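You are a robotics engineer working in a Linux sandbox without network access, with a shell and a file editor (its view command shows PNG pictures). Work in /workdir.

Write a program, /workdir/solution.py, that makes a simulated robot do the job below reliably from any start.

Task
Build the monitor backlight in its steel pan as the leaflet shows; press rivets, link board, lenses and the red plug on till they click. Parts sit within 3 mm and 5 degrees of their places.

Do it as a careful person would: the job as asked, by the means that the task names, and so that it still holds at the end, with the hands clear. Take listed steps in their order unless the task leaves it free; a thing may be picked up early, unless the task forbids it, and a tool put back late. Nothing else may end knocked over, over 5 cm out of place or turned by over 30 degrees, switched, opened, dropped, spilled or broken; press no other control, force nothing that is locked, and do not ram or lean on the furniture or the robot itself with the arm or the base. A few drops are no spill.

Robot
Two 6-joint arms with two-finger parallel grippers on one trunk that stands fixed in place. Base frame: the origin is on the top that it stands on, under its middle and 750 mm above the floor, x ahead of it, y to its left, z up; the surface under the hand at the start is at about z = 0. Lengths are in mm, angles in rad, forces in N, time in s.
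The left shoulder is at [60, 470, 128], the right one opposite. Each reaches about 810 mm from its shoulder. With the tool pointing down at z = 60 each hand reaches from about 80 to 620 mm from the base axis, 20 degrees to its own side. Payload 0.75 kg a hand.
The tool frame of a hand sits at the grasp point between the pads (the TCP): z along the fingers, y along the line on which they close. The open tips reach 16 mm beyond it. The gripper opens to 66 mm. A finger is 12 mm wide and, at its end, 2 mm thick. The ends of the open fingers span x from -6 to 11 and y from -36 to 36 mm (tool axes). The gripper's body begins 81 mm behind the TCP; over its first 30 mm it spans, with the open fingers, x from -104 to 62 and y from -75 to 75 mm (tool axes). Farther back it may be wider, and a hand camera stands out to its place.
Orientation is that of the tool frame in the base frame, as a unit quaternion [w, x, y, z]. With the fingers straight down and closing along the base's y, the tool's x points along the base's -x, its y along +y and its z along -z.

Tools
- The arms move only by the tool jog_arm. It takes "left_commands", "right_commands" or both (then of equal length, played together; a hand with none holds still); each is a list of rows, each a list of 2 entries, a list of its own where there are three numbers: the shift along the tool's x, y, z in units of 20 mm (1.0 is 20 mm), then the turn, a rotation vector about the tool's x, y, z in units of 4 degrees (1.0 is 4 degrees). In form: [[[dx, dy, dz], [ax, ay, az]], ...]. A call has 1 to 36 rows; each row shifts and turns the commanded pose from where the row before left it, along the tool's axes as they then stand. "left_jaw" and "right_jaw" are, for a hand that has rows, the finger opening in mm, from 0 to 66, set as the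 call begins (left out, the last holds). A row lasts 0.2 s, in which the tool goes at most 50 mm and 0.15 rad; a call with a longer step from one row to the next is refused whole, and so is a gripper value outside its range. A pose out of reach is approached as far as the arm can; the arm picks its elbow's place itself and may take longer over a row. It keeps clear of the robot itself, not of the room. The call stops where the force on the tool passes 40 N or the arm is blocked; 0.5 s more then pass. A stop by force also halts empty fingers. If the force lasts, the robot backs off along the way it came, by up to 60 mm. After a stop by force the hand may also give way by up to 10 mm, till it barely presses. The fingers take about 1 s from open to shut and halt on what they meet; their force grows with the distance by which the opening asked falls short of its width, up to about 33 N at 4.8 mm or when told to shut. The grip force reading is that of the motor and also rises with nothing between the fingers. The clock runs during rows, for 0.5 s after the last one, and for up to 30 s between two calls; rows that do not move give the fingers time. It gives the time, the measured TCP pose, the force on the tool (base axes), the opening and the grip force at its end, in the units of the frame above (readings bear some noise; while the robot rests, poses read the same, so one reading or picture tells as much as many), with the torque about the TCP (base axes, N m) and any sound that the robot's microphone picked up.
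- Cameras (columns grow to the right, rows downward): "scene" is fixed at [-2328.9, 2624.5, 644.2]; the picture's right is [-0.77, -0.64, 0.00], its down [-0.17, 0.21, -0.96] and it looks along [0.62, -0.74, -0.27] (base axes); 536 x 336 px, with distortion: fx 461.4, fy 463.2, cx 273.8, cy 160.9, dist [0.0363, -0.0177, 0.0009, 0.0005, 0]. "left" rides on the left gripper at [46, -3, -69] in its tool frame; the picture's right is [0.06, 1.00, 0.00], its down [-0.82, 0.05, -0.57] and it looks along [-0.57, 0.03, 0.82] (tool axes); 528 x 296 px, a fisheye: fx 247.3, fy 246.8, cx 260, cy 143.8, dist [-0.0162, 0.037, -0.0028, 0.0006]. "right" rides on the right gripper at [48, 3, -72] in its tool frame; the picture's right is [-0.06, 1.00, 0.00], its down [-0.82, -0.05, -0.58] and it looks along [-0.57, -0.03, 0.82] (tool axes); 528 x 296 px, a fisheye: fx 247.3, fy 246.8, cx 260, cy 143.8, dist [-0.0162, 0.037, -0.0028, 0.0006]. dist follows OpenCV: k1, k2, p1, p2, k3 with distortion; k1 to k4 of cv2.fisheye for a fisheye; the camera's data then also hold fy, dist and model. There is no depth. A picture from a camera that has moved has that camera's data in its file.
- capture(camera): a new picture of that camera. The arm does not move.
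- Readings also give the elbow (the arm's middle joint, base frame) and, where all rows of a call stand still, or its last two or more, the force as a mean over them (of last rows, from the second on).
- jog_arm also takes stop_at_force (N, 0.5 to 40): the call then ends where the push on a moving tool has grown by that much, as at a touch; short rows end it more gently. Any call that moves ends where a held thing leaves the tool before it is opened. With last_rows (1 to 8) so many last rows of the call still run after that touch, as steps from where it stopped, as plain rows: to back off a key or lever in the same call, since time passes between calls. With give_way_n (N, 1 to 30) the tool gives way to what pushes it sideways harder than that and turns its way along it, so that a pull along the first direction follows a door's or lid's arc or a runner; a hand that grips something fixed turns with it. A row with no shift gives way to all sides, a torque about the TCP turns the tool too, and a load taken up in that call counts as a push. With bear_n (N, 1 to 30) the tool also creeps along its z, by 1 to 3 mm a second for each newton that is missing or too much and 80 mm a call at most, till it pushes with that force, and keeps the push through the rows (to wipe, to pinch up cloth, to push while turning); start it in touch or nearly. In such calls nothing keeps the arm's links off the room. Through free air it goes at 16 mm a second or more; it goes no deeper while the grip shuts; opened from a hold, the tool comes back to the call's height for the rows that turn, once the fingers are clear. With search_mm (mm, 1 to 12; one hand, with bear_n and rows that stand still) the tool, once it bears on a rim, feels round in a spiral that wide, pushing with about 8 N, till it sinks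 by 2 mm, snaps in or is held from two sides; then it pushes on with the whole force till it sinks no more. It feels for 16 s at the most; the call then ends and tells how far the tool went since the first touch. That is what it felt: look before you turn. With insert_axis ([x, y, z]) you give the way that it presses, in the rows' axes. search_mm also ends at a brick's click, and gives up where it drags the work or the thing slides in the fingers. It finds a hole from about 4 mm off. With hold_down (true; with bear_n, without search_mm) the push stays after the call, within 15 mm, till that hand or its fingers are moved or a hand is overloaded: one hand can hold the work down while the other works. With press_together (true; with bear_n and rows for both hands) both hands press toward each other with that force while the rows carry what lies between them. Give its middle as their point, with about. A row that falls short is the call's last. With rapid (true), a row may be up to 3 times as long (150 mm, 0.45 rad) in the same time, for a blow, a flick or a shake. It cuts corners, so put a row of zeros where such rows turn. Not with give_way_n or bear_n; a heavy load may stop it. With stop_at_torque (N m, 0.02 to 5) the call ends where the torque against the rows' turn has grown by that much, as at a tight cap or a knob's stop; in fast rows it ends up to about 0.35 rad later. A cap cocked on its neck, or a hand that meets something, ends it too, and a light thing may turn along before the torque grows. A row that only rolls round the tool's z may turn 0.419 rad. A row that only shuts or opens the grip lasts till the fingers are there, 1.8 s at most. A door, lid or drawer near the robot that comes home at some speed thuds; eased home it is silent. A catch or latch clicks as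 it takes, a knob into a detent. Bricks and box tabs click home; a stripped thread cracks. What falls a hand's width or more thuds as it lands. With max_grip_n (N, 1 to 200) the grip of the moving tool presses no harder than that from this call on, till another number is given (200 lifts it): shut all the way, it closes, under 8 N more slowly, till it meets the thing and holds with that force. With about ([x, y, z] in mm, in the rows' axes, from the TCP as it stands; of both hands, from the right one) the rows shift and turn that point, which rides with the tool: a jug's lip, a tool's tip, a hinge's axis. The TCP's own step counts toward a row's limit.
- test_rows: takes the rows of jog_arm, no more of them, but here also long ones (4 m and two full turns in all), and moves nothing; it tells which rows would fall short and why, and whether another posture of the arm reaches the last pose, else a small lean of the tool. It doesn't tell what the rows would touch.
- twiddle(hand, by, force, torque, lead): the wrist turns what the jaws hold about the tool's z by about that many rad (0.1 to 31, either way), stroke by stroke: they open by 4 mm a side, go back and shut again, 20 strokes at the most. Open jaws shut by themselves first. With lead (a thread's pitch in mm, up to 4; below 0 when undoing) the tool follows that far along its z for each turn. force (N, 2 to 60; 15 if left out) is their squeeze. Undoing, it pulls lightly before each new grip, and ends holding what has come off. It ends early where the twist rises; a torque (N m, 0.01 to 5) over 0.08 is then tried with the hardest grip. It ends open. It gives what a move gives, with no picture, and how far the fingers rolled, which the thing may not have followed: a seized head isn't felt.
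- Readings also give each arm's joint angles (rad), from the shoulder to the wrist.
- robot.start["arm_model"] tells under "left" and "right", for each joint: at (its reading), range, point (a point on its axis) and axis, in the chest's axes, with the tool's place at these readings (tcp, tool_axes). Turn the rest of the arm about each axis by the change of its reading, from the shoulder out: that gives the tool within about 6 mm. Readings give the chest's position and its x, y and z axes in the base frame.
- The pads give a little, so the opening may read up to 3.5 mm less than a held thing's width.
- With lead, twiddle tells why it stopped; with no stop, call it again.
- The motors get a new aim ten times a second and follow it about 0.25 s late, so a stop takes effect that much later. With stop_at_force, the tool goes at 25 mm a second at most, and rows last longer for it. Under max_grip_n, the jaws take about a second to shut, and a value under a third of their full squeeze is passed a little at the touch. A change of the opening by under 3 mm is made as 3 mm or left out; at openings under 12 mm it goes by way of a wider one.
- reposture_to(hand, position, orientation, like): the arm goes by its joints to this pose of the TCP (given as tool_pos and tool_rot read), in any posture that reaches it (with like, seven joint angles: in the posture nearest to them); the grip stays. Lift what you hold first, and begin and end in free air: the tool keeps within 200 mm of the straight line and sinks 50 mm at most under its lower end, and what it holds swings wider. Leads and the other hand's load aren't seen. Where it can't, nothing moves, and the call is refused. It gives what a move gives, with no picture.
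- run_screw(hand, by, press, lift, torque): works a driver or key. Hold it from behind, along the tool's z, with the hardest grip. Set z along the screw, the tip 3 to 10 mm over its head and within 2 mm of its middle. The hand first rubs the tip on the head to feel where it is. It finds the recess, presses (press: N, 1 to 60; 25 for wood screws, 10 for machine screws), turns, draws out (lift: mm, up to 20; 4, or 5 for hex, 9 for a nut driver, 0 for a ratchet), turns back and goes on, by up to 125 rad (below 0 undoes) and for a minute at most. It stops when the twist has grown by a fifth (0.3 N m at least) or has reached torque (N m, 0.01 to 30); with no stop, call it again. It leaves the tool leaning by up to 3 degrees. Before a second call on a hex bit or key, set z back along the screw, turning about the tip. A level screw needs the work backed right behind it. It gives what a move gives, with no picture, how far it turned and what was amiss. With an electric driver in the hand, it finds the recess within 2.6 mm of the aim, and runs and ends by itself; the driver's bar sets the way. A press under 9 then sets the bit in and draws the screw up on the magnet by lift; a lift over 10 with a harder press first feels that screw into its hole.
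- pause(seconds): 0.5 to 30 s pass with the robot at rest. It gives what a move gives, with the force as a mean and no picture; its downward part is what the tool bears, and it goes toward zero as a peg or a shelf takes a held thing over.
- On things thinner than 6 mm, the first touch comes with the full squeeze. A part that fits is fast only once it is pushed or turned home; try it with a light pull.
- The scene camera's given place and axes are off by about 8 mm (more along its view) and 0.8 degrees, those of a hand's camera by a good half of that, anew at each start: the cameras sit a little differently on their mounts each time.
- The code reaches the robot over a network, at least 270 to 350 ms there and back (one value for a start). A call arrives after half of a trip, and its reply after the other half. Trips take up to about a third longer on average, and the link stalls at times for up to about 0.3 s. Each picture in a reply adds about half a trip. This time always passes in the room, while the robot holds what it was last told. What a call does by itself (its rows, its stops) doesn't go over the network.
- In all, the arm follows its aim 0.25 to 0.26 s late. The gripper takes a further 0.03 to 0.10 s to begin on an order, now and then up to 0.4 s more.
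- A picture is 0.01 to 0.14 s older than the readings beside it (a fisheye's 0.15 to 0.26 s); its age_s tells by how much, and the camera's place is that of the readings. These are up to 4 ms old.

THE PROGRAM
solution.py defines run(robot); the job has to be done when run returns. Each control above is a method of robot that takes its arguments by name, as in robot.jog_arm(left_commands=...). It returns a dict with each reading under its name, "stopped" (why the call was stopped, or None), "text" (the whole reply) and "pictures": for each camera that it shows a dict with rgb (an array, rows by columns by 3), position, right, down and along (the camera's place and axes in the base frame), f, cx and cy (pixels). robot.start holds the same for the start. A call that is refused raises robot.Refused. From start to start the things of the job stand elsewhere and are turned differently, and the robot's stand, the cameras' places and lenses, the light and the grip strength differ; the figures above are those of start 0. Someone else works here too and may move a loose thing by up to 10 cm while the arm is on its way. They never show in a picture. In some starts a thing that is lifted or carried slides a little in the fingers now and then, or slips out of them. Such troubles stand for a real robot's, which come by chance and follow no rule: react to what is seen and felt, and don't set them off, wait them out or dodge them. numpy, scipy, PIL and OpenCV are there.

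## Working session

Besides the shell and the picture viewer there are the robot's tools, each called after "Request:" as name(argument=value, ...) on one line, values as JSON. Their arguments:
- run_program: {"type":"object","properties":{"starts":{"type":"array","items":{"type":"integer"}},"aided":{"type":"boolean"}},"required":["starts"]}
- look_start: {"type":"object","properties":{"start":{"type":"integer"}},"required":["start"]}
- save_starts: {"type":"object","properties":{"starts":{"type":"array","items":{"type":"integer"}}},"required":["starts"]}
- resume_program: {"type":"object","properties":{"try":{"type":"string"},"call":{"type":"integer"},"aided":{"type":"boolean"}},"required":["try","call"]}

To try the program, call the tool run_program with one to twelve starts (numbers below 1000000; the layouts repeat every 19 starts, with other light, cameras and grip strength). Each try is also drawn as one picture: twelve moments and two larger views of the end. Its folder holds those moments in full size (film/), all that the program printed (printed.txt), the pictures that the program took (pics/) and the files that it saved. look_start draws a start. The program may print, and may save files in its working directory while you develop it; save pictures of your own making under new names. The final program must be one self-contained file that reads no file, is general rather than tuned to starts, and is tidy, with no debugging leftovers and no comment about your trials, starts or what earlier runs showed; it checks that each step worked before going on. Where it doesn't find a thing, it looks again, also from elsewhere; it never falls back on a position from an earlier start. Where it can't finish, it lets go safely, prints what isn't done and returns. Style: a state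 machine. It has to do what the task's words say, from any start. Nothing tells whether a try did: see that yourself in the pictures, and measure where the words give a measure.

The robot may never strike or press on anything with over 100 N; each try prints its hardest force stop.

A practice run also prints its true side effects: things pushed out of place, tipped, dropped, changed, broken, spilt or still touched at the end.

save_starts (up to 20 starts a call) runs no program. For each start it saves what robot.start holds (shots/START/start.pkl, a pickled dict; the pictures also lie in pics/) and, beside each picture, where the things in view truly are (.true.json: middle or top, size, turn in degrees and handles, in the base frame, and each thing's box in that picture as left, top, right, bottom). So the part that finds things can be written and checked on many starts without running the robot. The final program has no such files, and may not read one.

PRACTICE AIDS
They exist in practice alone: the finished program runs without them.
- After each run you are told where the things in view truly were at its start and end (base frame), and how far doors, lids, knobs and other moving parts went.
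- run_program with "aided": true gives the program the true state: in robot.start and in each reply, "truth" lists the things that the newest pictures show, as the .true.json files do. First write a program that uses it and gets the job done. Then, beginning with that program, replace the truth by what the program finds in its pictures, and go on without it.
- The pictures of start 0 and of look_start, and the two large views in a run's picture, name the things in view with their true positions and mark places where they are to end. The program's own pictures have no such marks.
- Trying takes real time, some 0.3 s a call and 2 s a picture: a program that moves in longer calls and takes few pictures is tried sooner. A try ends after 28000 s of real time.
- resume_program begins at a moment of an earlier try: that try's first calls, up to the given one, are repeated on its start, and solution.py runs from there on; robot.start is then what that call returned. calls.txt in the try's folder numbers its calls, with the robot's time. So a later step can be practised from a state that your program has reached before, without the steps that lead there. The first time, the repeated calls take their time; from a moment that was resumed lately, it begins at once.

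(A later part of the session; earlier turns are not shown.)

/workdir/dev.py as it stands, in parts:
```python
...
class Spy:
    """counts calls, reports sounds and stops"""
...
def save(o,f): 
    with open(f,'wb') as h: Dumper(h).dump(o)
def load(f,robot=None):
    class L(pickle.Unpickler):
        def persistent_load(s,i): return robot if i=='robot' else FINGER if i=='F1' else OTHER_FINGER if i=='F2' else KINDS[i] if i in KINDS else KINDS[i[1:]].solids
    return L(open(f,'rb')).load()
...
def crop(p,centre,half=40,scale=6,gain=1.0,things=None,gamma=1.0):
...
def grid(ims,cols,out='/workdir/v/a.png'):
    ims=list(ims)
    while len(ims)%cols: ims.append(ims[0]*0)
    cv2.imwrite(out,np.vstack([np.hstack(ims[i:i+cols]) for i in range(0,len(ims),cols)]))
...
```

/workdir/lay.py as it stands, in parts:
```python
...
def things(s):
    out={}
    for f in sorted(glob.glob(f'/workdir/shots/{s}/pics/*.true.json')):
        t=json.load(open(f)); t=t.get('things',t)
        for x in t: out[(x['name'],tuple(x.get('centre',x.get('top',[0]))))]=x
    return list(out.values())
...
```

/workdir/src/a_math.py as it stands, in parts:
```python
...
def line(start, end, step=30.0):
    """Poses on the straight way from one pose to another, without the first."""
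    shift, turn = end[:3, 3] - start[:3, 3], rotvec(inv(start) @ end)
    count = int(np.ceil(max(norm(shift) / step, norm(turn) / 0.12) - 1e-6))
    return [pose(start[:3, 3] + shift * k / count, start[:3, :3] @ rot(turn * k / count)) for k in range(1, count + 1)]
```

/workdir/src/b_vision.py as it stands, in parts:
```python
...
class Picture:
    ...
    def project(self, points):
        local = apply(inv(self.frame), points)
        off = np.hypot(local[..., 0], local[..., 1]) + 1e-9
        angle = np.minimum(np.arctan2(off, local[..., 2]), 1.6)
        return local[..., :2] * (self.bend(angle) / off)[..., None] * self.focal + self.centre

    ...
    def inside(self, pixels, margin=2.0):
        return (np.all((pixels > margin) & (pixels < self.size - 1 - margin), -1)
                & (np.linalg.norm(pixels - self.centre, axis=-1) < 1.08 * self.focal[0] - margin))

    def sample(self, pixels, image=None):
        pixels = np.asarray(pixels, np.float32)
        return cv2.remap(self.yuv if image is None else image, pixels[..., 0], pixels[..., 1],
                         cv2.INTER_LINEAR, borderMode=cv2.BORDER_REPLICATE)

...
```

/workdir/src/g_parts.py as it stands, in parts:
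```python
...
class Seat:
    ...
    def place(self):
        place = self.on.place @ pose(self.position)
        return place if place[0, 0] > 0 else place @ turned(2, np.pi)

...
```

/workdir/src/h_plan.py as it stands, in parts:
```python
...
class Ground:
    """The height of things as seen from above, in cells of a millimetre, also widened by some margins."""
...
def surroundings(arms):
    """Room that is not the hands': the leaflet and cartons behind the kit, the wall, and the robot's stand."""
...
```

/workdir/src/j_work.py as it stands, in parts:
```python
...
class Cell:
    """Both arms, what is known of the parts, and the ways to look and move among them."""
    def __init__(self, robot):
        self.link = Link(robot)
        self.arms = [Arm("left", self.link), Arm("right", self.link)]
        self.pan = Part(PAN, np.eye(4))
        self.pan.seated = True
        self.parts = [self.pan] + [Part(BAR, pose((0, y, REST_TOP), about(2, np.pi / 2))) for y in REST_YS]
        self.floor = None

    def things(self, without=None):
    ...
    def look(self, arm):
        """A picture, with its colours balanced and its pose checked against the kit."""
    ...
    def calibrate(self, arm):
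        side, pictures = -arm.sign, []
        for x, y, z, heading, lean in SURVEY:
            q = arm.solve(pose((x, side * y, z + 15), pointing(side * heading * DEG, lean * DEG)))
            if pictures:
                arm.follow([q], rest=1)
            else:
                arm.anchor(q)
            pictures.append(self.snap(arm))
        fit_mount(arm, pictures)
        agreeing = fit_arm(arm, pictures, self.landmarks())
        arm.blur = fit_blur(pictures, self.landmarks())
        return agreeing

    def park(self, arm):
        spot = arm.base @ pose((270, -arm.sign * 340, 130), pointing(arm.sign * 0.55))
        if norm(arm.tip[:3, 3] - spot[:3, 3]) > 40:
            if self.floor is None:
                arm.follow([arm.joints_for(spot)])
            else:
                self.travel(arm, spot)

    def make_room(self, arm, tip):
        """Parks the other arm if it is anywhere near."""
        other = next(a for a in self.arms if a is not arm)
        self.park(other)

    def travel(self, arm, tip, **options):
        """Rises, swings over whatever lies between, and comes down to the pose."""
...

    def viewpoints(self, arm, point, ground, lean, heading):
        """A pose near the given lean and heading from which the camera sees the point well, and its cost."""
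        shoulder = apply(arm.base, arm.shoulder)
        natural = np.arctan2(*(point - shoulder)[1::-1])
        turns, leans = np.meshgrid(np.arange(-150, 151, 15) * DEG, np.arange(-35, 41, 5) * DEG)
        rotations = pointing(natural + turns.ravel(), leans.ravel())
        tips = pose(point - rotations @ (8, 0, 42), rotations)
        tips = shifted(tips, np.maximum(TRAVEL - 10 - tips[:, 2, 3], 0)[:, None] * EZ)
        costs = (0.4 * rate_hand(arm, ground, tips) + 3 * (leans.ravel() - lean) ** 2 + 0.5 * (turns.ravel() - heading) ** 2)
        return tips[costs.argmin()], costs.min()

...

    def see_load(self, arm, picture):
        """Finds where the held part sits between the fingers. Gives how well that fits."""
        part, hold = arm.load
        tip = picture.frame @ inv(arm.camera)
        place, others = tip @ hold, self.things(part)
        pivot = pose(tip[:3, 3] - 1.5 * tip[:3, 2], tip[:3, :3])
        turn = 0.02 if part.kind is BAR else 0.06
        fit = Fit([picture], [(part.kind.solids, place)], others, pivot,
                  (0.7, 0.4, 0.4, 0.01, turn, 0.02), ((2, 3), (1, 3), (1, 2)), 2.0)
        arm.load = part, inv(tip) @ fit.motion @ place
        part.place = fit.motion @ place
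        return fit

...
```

```bash
cd /workdir; cat > t17.py <<'E'
from dev import *
P=load('runs/018_start1/pics.pkl'); print(len(P))
c=load('runs/018_start1/at138.pkl')
for i,p in enumerate(P): print(i,p.frame[:3,3],p.opening,round(p.support,2),end=' | ')
E
python3 t17.py; sed -n 60,140p runs/018_start1/calls.txt | cut -c1-100 | head -5
```

```text
26
0 [-62.22 183.84 123.44] 37.0 0.87 | 1 [ 35.13  64.83 113.19] 16.8 0.83 | 2 [ 31.62  65.21 128.12] 27.7 0.85 | 3 [-63.36 249.38 126.15] 38.0 0.85 | 4 [-36.29  62.66 111.15] 16.8 0.88 | 5 [-34.08  64.11 131.43] 27.7 0.85 | 6 [  57.07 -257.36  117.97] 66.0 0.89 | 7 [  68.61 -189.45  141.88] 66.0 0.85 | 8 [  42.85 -217.89  113.86] 31.0 0.74 | 9 [  83.02 -249.59   99.93] 10.6 0.81 | 10 [  77.19 -245.98  123.9 ] 20.5 0.87 | 11 [  36.01 -280.37  120.51] 66.0 0.86 | 12 [  49.03 -215.57  142.55] 66.0 0.8 | 13 [  69.75 -227.62  131.75] 31.0 0.82 | 14 [  99.44 -151.15   60.08] 10.2 0.8 | 15 [ 100.   -150.61   78.84] 20.5 0.85 | 16 [ -48.2  -407.98  114.43] 65.7 0.73 | 17 [ -26.05 -344.34  135.53] 65.7 0.87 | 18 [ -45.28 -335.68  119.56] 23.4 0.92 | 19 [-101.72  -34.23   62.76] 10.6 0.81 | 20 [-100.    -29.51   95.93] 20.5 0.85 | 21 [ -92.52 -297.18  126.14] 66.0 0.85 | 22 [ -97.17 -233.81  143.23] 66.0 0.78 | 23 [ -87.14 -133.51   84.77] 30.7 0.82 | 24 [-90.2   93.72  77.8 ] 14.9 0.83 | 25 [-91.68  91.64 101.56] 19.8 0.82 | 60 111.6 s jog_arm
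61 112.7 s jog_arm
62 113.9 s jog_arm
63 115.6 s jog_arm
64 117.0 s jog_arm
```

```bash
cd /workdir; cat > t17.py <<'E'
from dev import *
P=load('runs/018_start1/pics.pkl')
c=load('runs/018_start1/at138.pkl')
T=[p.thing for p in c.parts if p.kind in (PAN,BAR)]
ims=[]
for i,ce in ((14,(34,-88,25)),(15,(34,-88,22)),(19,(-34,-88,25)),(20,(-34,-88,22))):
    ims.append(crop(P[i],ce,(60,45),6,1.0,T if i in(14,19) else None,0.7))
grid(ims,2)
E
python3 t17.py
```

```text
(no output)
```

View /workdir/v/a.png

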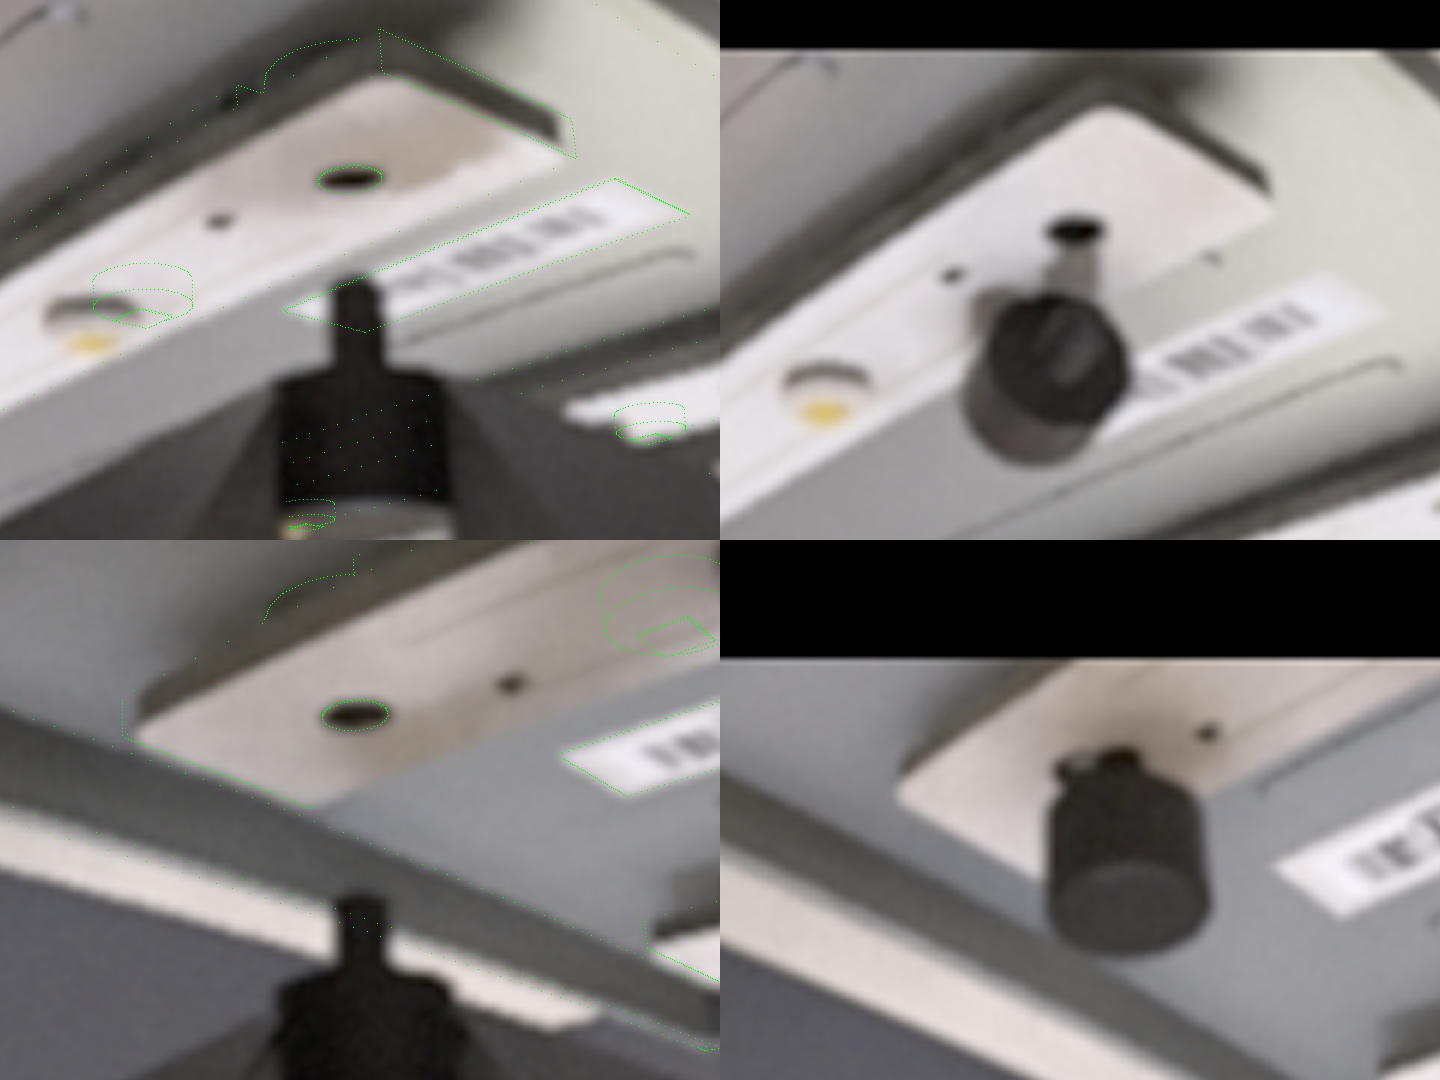

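```bash
cd /workdir; cat >> dev.py <<'E'
def ortho(p,z,xs,ys,scale=5,gamma=.8,things=None):
    X,Y=np.meshgrid(np.arange(xs[1],xs[0],-1/scale),np.arange(ys[1],ys[0],-1/scale),indexing='ij')
    px=p.project(np.stack([X,Y,0*X+z],-1)); im=p.sample(px,p.rgb)[...,::-1]*p.inside(px)[...,None]
    im=np.ascontiguousarray(np.clip(255*(np.clip(im,0,255)/255)**gamma,0,255).astype(np.uint8))
    for y in np.arange(np.ceil(ys[0]/10)*10,ys[1],10):
        u=int((ys[1]-y)*scale); cv2.line(im,(u,0),(u,8),(0,0,255)); cv2.putText(im,str(int(y)),(u-10,20),0,.35,(0,0,255))
    return im
E
cat > t17.py <<'E'
from dev import *
P=load('runs/018_start1/pics.pkl')
ims=[ortho(P[i],20.0,(x-14,x+14),(-110,110),7) for i,x in ((2,34),(5,-34),(15,34),(20,-34),(25,-34),(25,34))]
grid(ims,1)
E
python3 t17.py; ls runs/013_start0 runs/015_start0 runs/01[67]*
```

```text
runs/013_start0:
at22.pkl
at63.pkl
calls.txt
film
film.png
out.pkl
pics
printed.txt
solution.py

runs/015_start0:
at132.pkl
at144.pkl
at181.pkl
at193.pkl
calls.txt
film
film.png
log.pkl
out.pkl
pics
printed.txt
solution.py

runs/016_start1:
calls.txt
film
film.png
log.pkl
pics
printed.txt
solution.py

runs/017_start2:
calls.txt
film
film.png
out.pkl
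pics
printed.txt
solution.py
```

View /workdir/v/a.png

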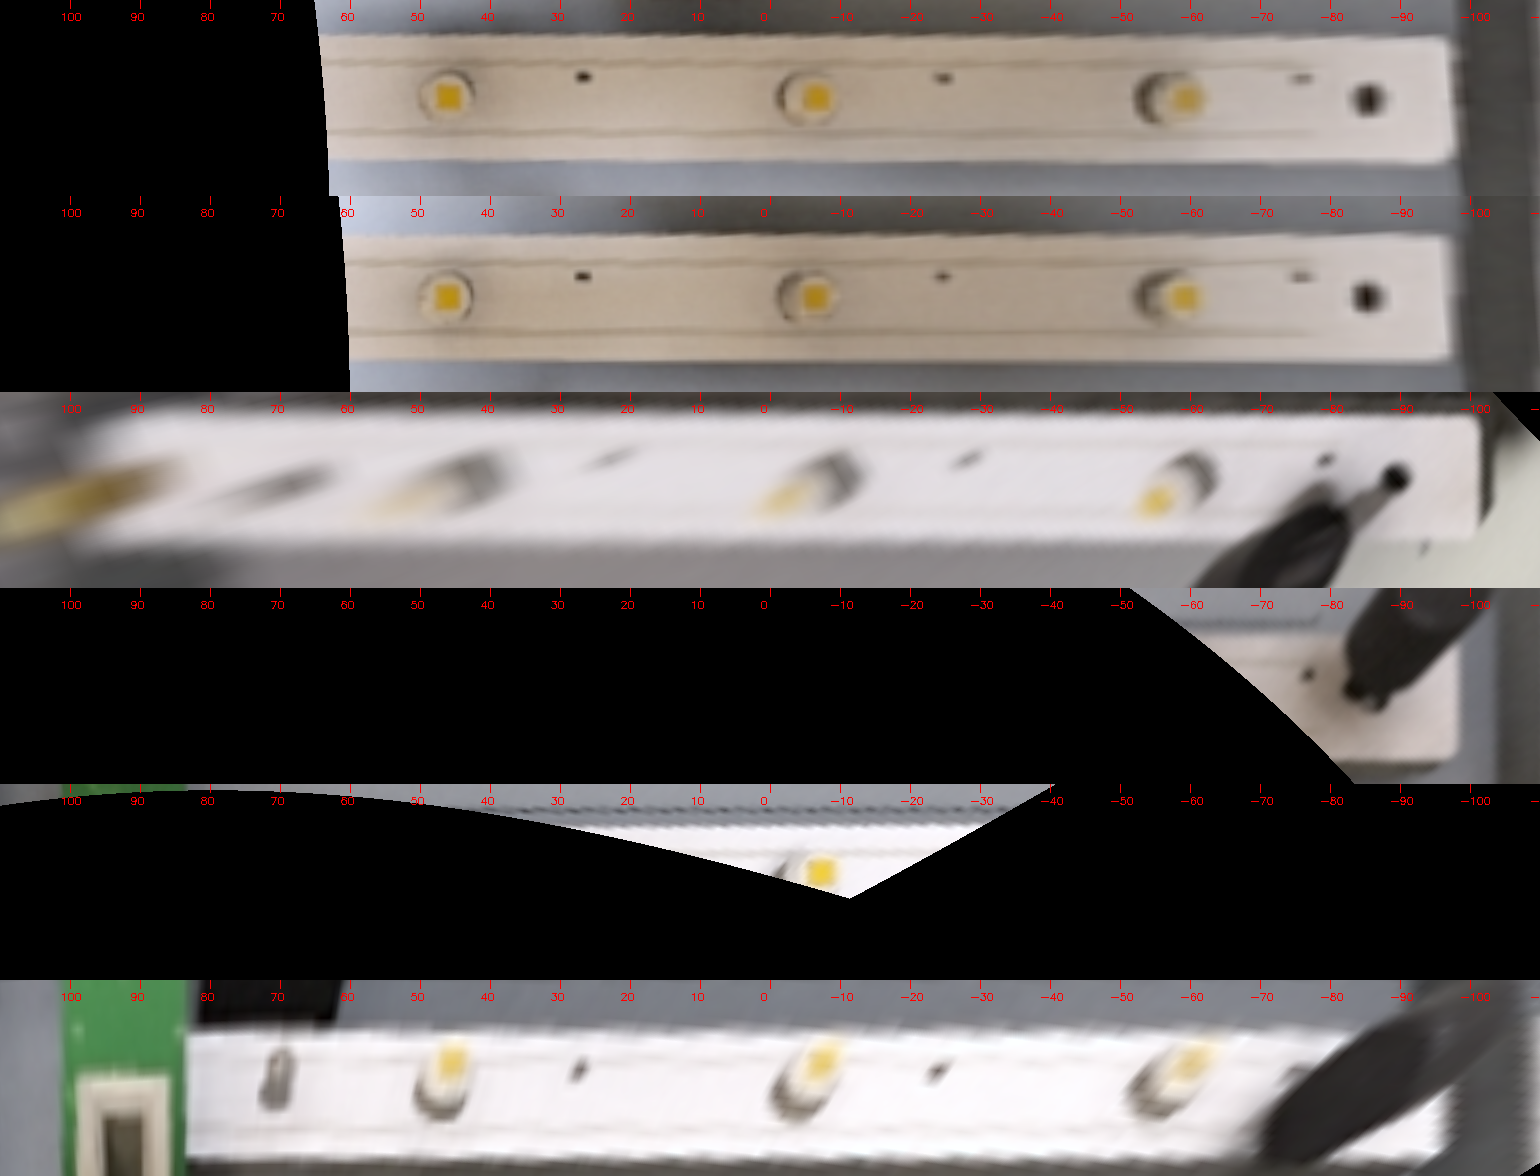

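```bash
cd /workdir; cat lay.py; python3 - <<'E'
import lay,collections
D=collections.defaultdict(list)
for s in range(19):
    for t in lay.things(s):
        n=''.join(c for c in t['name'] if not c.isdigit())
        D[n].append((s,tuple(t.get('size',()))))
print(lay.things(1)[0])
for n,v in D.items():
    C=collections.defaultdict(list)
    for s,z in v: C[z].append(s)
    print(n,{k:sorted(set(x)) for k,x in C.items()})
E
ls shots/1 shots/1/pics
```

```text
import json,glob,sys
def things(s):
    out={}
    for f in sorted(glob.glob(f'/workdir/shots/{s}/pics/*.true.json')):
        t=json.load(open(f)); t=t.get('things',t)
        for x in t: out[(x['name'],tuple(x.get('centre',x.get('top',[0]))))]=x
    return list(out.values())
if __name__=='__main__':
  for s in range(19):
    T=things(s); O=[x for x in T if 'pan' in x['name']][0]['centre']
    def f(x): c=x['centre']; return f"({c[0]-O[0]:.0f},{c[1]-O[1]:.0f}"+(f",z{c[2]:.0f}" if c[2]<11 or c[2]>15.5 else '')+')'
    print(s,[int(v) for v in O[:2]],'L',''.join(f(x)+(f"t{x['tilt']}" if x['tilt']>2 else '') for x in T if 'lens' in x['name']),
      '\n    R',' '.join(f(x)+f"y{x['yaw']:.0f}t{x['tilt']}" for x in T if 'rivet' in x['name']),'K',' '.join(f(x)+f"y{x['yaw']:.0f}t{x['tilt']}" for x in T if 'link' in x['name']),'P',' '.join(f(x)+f"y{x['yaw']:.0f}t{x['tilt']}" for x in T if 'plug' in x['name']),'B',' '.join(f(x)+f"y{x['yaw']:.0f}" for x in T if 'bar' in x['name'] and (abs(x['yaw'])>0 or x['tilt']>0 or x['centre'][0]!=O[0])))
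{'name': 'white light bar', 'centre': [328.0, 230.0, 19.0], 'size': [200.0, 18.0, 8.0], 'yaw': 0.0, 'tilt': 0, 'foot_top_z': [15.0, 23.0], 'box': [72, 97, 96, 99]}
white light bar {(200.0, 18.0, 8.0): [0, 1, 2, 3, 4, 5, 6, 7, 8, 9, 10, 11, 12, 13, 14, 15, 16, 17, 18]}
round lens {(17.0, 17.0, 10.0): [0, 1, 2, 3, 4, 5, 6, 7, 8, 9, 10, 11, 12, 13, 14, 15, 16, 17, 18]}
black push rivet {(12.0, 12.0, 16.0): [0, 1, 2, 3, 4, 5, 6, 7, 8, 9, 10, 11, 12, 13, 14, 15, 16, 17, 18]}
green link board {(16.0, 88.0, 17.0): [0, 1, 2, 3, 4, 5, 6, 7, 8, 9, 10, 11, 12, 13, 14, 15, 16, 17, 18]}
red power plug {(12.0, 18.0, 20.0): [0, 1, 2, 3, 4, 5, 6, 7, 8, 9, 10, 11, 12, 13, 14, 15, 16, 17, 18]}
red power lead {(): [0, 1, 2, 4, 5, 6, 7, 8, 9, 10, 11, 12, 13, 14, 15, 16, 17, 18]}
steel backlight pan {(230.0, 136.0, 19.0): [0, 1, 2, 3, 4, 5, 6, 7, 8, 9, 10, 11, 12, 13, 14, 15, 16, 17, 18]}
black kit board {(640.0, 320.0, 16.0): [0, 1, 2, 4, 5, 6, 7, 8, 9, 10, 11, 12, 13, 14, 15, 16, 17, 18]}
leaflet {(420.0, 193.0, 265.0): [0, 1, 2, 4, 5, 6, 7, 8, 9, 10, 11, 12, 13, 14, 15, 16, 17, 18]}
yellow cloth {(): [3, 9, 10, 16]}
hinges carton {(95.0, 72.0, 51.0): [3]}
bezel clips carton {(85.0, 66.0, 41.0): [3]}
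feet carton {(91.0, 64.0, 50.0): [15]}
shots/1:
pics
start.pkl

shots/1/pics:
000_left.json
000_left.png
000_left.true.json
000_right.json
000_right.png
000_right.true.json
000_scene.json
000_scene.png
000_scene.true.json
```

```bash
cd /workdir
python3 - <<'E'
import re
s=open('src/j_work.py').read()
s=s.replace('''    def viewpoints(self, arm, point, ground, lean, heading):''','''    def viewpoints(self, arm, point, ground, lean, heading, ahead=(8, 0, 42)):''')
s=s.replace("rotations @ (8, 0, 42)","rotations @ ahead")
s=s.replace('''    def see_load(self''','''    def overview(self, point, prefer=None):
        """A picture from high over a place."""
        ground = self.ground()
        plans = [self.viewpoints(arm, np.array(point, float), ground, 20 * DEG, 0, (-30, 0, 100)) for arm in self.arms]
        best = np.argmin([cost - 0.3 * (arm is prefer) for arm, (_, cost) in zip(self.arms, plans)])
        arm, tip = self.arms[best], plans[best][0]
        self.make_room(arm, tip)
        self.travel(arm, tip, jaw=66, rest=1)
        return arm, self.look(arm)

    def see_load(self''')
s=s.replace("        return agreeing\n","        self.pictures += pictures\n        return agreeing\n").replace("        self.floor = None\n","        self.floor, self.pictures = None, []\n")
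open('src/j_work.py','w').write(s)
E
cat > solution.py <<'E'
import sys,os; sys.path.insert(0,'/workdir')
from exp import *
def run(robot):
    robot=Spy(robot); c=Cell(robot); L,R=c.arms; t0=time.time()
    c.park(R); a=c.calibrate(L); c.park(L); b=c.calibrate(R)
    c.floor=Ground([(KIT,np.eye(4))]+surroundings(c.arms)); arm=R; out=[]
    for p in ((-50,-190),(-50,-320),(110,-320),(120,-170),(120,-20),(90,130),(0,215),(-90,0)):
        arm,pic=c.overview((*p,10),arm); c.pictures.append(pic); out.append(arm.side[0]+f'{pic.support:.2f}')
    print(a,b,*out,robot.clock,round(time.time()-t0)); save(c,f'at{robot.n}.pkl')
E
```

```text
(no output)
```

Request:
run_program(starts=[3,9,14], aided=true)

```text
start 3: the program ran to its end; ended at 82 s after 41 calls; force stops 0; side effects: none; picture: runs/019_start3/film.png
truly, at the start (base frame, mm): white light bar middle [278.0, 180.0, 19.0], turned 0.0 degrees; white light bar middle [278.0, 245.0, 19.0], turned 0.0 degrees; round lens middle [266.0, -162.0, 12.0], turned -116.0 degrees; round lens middle [432.0, -334.0, 5.0], turned -144.0 degrees; round lens middle [410.0, -292.0, 12.0], turned -54.0 degrees; black push rivet middle [409.0, 79.0, 13.0], turned -54.0 degrees; round lens middle [305.0, -158.0, 12.0], turned 61.0 degrees; round lens middle [424.0, -236.0, 12.0], turned -62.0 degrees; round lens middle [308.0, -242.0, 12.0], turned -15.0 degrees; black push rivet middle [236.0, -383.0, 6.0], turned 86.0 degrees; green link board middle [190.0, -288.0, 15.0], turned 163.0 degrees; red power plug middle [272.0, 54.0, 16.0], turned 6.0 degrees; yellow cloth middle [304.0, 422.0, 22.0], its own corners [[194.0, 391.0, 1.0], [318.0, 385.0, 1.0], [348.0, 502.0, 1.0], [275.0, 368.0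, 22.0]], 18% lying open; hinges carton middle [578.0, 465.0, 26.0], turned -93.0 degrees; bezel clips carton middle [588.0, 345.0, 21.0], turned -96.0 degrees; steel backlight pan middle [278.0, -5.0, 17.0], turned -90.0 degrees
truly, at the end (base frame, mm): white light bar middle [278.0, 180.0, 19.0], turned 0.0 degrees; white light bar middle [278.0, 245.0, 19.0], turned 0.0 degrees; round lens middle [266.0, -162.0, 12.0], turned -116.0 degrees; round lens middle [432.0, -334.0, 5.0], turned -144.0 degrees; round lens middle [410.0, -292.0, 12.0], turned -54.0 degrees; black push rivet middle [409.0, 79.0, 13.0], turned -54.0 degrees; round lens middle [305.0, -158.0, 12.0], turned 61.0 degrees; round lens middle [424.0, -236.0, 12.0], turned -62.0 degrees; round lens middle [308.0, -242.0, 12.0], turned -15.0 degrees; black push rivet middle [236.0, -383.0, 6.0], turned 86.0 degrees; green link board middle [190.0, -288.0, 15.0], turned 163.0 degrees; red power plug middle [272.0, 54.0, 16.0], turned 6.0 degrees; steel backlight pan middle [278.0, -5.0, 17.0], turned -90.0 degrees; black kit board middle [278.0, -5.0, 8.0], turned -90.0 degrees; red power lead middle [329.0, 68.0, 37.0]; leaflet middle [546.0, -5.0, 133.0], turned -90.0 degrees
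5 5 r0.90 r0.89 r0.81 r0.91 r0.96 l0.95 l0.94 l0.94 81.7 117

start 9: the program ran to its end; ended at 84 s after 41 calls; force stops 0; side effects: none; picture: runs/019_start9/film.png
truly, at the start (base frame, mm): white light bar middle [378.0, 230.0, 19.0], turned 0.0 degrees; white light bar middle [378.0, 295.0, 19.0], turned 0.0 degrees; round lens middle [443.0, -232.0, 12.0], turned 148.0 degrees; round lens middle [443.0, -273.0, 12.0], turned -163.0 degrees; round lens middle [522.0, -89.0, 12.0], turned 67.0 degrees; round lens middle [403.0, -180.0, 12.0], turned -113.0 degrees; round lens middle [516.0, -181.0, 12.0], turned -147.0 degrees; black push rivet middle [301.0, -157.0, 13.0], turned -72.0 degrees; green link board middle [320.0, -307.0, 12.0], turned 25.0 degrees; red power plug middle [485.0, 75.0, 13.0], turned -75.0 degrees; steel backlight pan middle [378.0, 45.0, 17.0], turned -90.0 degrees; black kit board middle [378.0, 45.0, 8.0], turned -90.0 degrees; red power lead middle [495.0, 119.0, 14.0]; leaflet middle [646.0, 45.0, 133.0], turned -90.0 degrees; yellow cloth middle [404.0, 472.0, 22.0], its own corners [[294.0, 441.0, 1.0], [417.0, 435.0, 1.0], [448.0, 553.0, 1.0], [375.0, 418.0, 22.0]], 18% lying open
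truly, at the end (base frame, mm): white light bar middle [378.0, 230.0, 19.0], turned 0.0 degrees; white light bar middle [378.0, 295.0, 19.0], turned 0.0 degrees; round lens middle [484.0, -61.0, 12.0], turned 176.0 degrees; round lens middle [443.0, -232.0, 12.0], turned 148.0 degrees; round lens middle [443.0, -273.0, 12.0], turned -163.0 degrees; black push rivet middle [472.0, -21.0, 13.0], turned 48.0 degrees; round lens middle [522.0, -89.0, 12.0], turned 67.0 degrees; round lens middle [403.0, -180.0, 12.0], turned -113.0 degrees; round lens middle [516.0, -181.0, 12.0], turned -147.0 degrees; black push rivet middle [301.0, -157.0, 13.0], turned -72.0 degrees; green link board middle [320.0, -307.0, 12.0], turned 25.0 degrees; red power plug middle [485.0, 75.0, 13.0], turned -75.0 degrees; steel backlight pan middle [378.0, 45.0, 17.0], turned -90.0 degrees; black kit board middle [378.0, 45.0, 8.0], turned -90.0 degrees; red power lead middle [495.0, 119.0, 14.0]; leaflet middle [646.0, 45.0, 133.0], turned -90.0 degrees
5 5 r0.88 r0.86 r0.76 r0.90 r0.88 l0.89 l0.92 l0.92 82.9 117

start 14: the program ran to its end; ended at 83 s after 41 calls; force stops 0; side effects: none; picture: runs/019_start14/film.png
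truly, at the start (base frame, mm): white light bar middle [328.0, 230.0, 19.0], turned 0.0 degrees; white light bar middle [328.0, 295.0, 19.0], turned 0.0 degrees; round lens middle [426.0, 49.0, 12.0], turned 166.0 degrees; round lens middle [516.0, -187.0, 5.0], turned 77.0 degrees; round lens middle [416.0, -192.0, 12.0], turned 83.0 degrees; black push rivet middle [361.0, -96.0, 13.0], turned -67.0 degrees; round lens middle [368.0, -143.0, 12.0], turned 87.0 degrees; round lens middle [435.0, -253.0, 12.0], turned -32.0 degrees; round lens middle [339.0, -265.0, 12.0], turned -126.0 degrees; black push rivet middle [280.0, -178.0, 13.0], turned 90.0 degrees; green link board middle [244.0, -284.0, 13.0], turned -32.0 degrees; red power plug middle [322.0, 104.0, 16.0], turned 12.0 degrees; red power lead middle [378.0, 121.0, 37.0]; steel backlight pan middle [328.0, 45.0, 17.0], turned -90.0 degrees; black kit board middle [328.0, 45.0, 8.0], turned -90.0 degrees; leaflet middle [596.0, 45.0, 133.0], turned -90.0 degrees
truly, at the end (base frame, mm): white light bar middle [328.0, 230.0, 19.0], turned 0.0 degrees; white light bar middle [328.0, 295.0, 19.0], turned 0.0 degrees; round lens middle [516.0, -187.0, 5.0], turned 77.0 degrees; round lens middle [416.0, -192.0, 12.0], turned 83.0 degrees; black push rivet middle [361.0, -96.0, 13.0], turned -67.0 degrees; round lens middle [368.0, -143.0, 12.0], turned 87.0 degrees; round lens middle [435.0, -253.0, 12.0], turned -32.0 degrees; round lens middle [339.0, -265.0, 12.0], turned -126.0 degrees; black push rivet middle [280.0, -178.0, 13.0], turned 90.0 degrees; green link board middle [244.0, -284.0, 13.0], turned -32.0 degrees; red power plug middle [322.0, 104.0, 16.0], turned 12.0 degrees; steel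 backlight pan middle [328.0, 45.0, 17.0], turned -90.0 degrees; black kit board middle [328.0, 45.0, 8.0], turned -90.0 degrees; red power lead middle [378.0, 121.0, 37.0]; leaflet middle [596.0, 45.0, 133.0], turned -90.0 degrees; feet carton middle [638.0, -385.0, 25.0], turned -83.0 degrees
5 5 r0.89 r0.88 r0.85 r0.91 l0.91 l0.94 l0.93 l0.92 82.3 118
```

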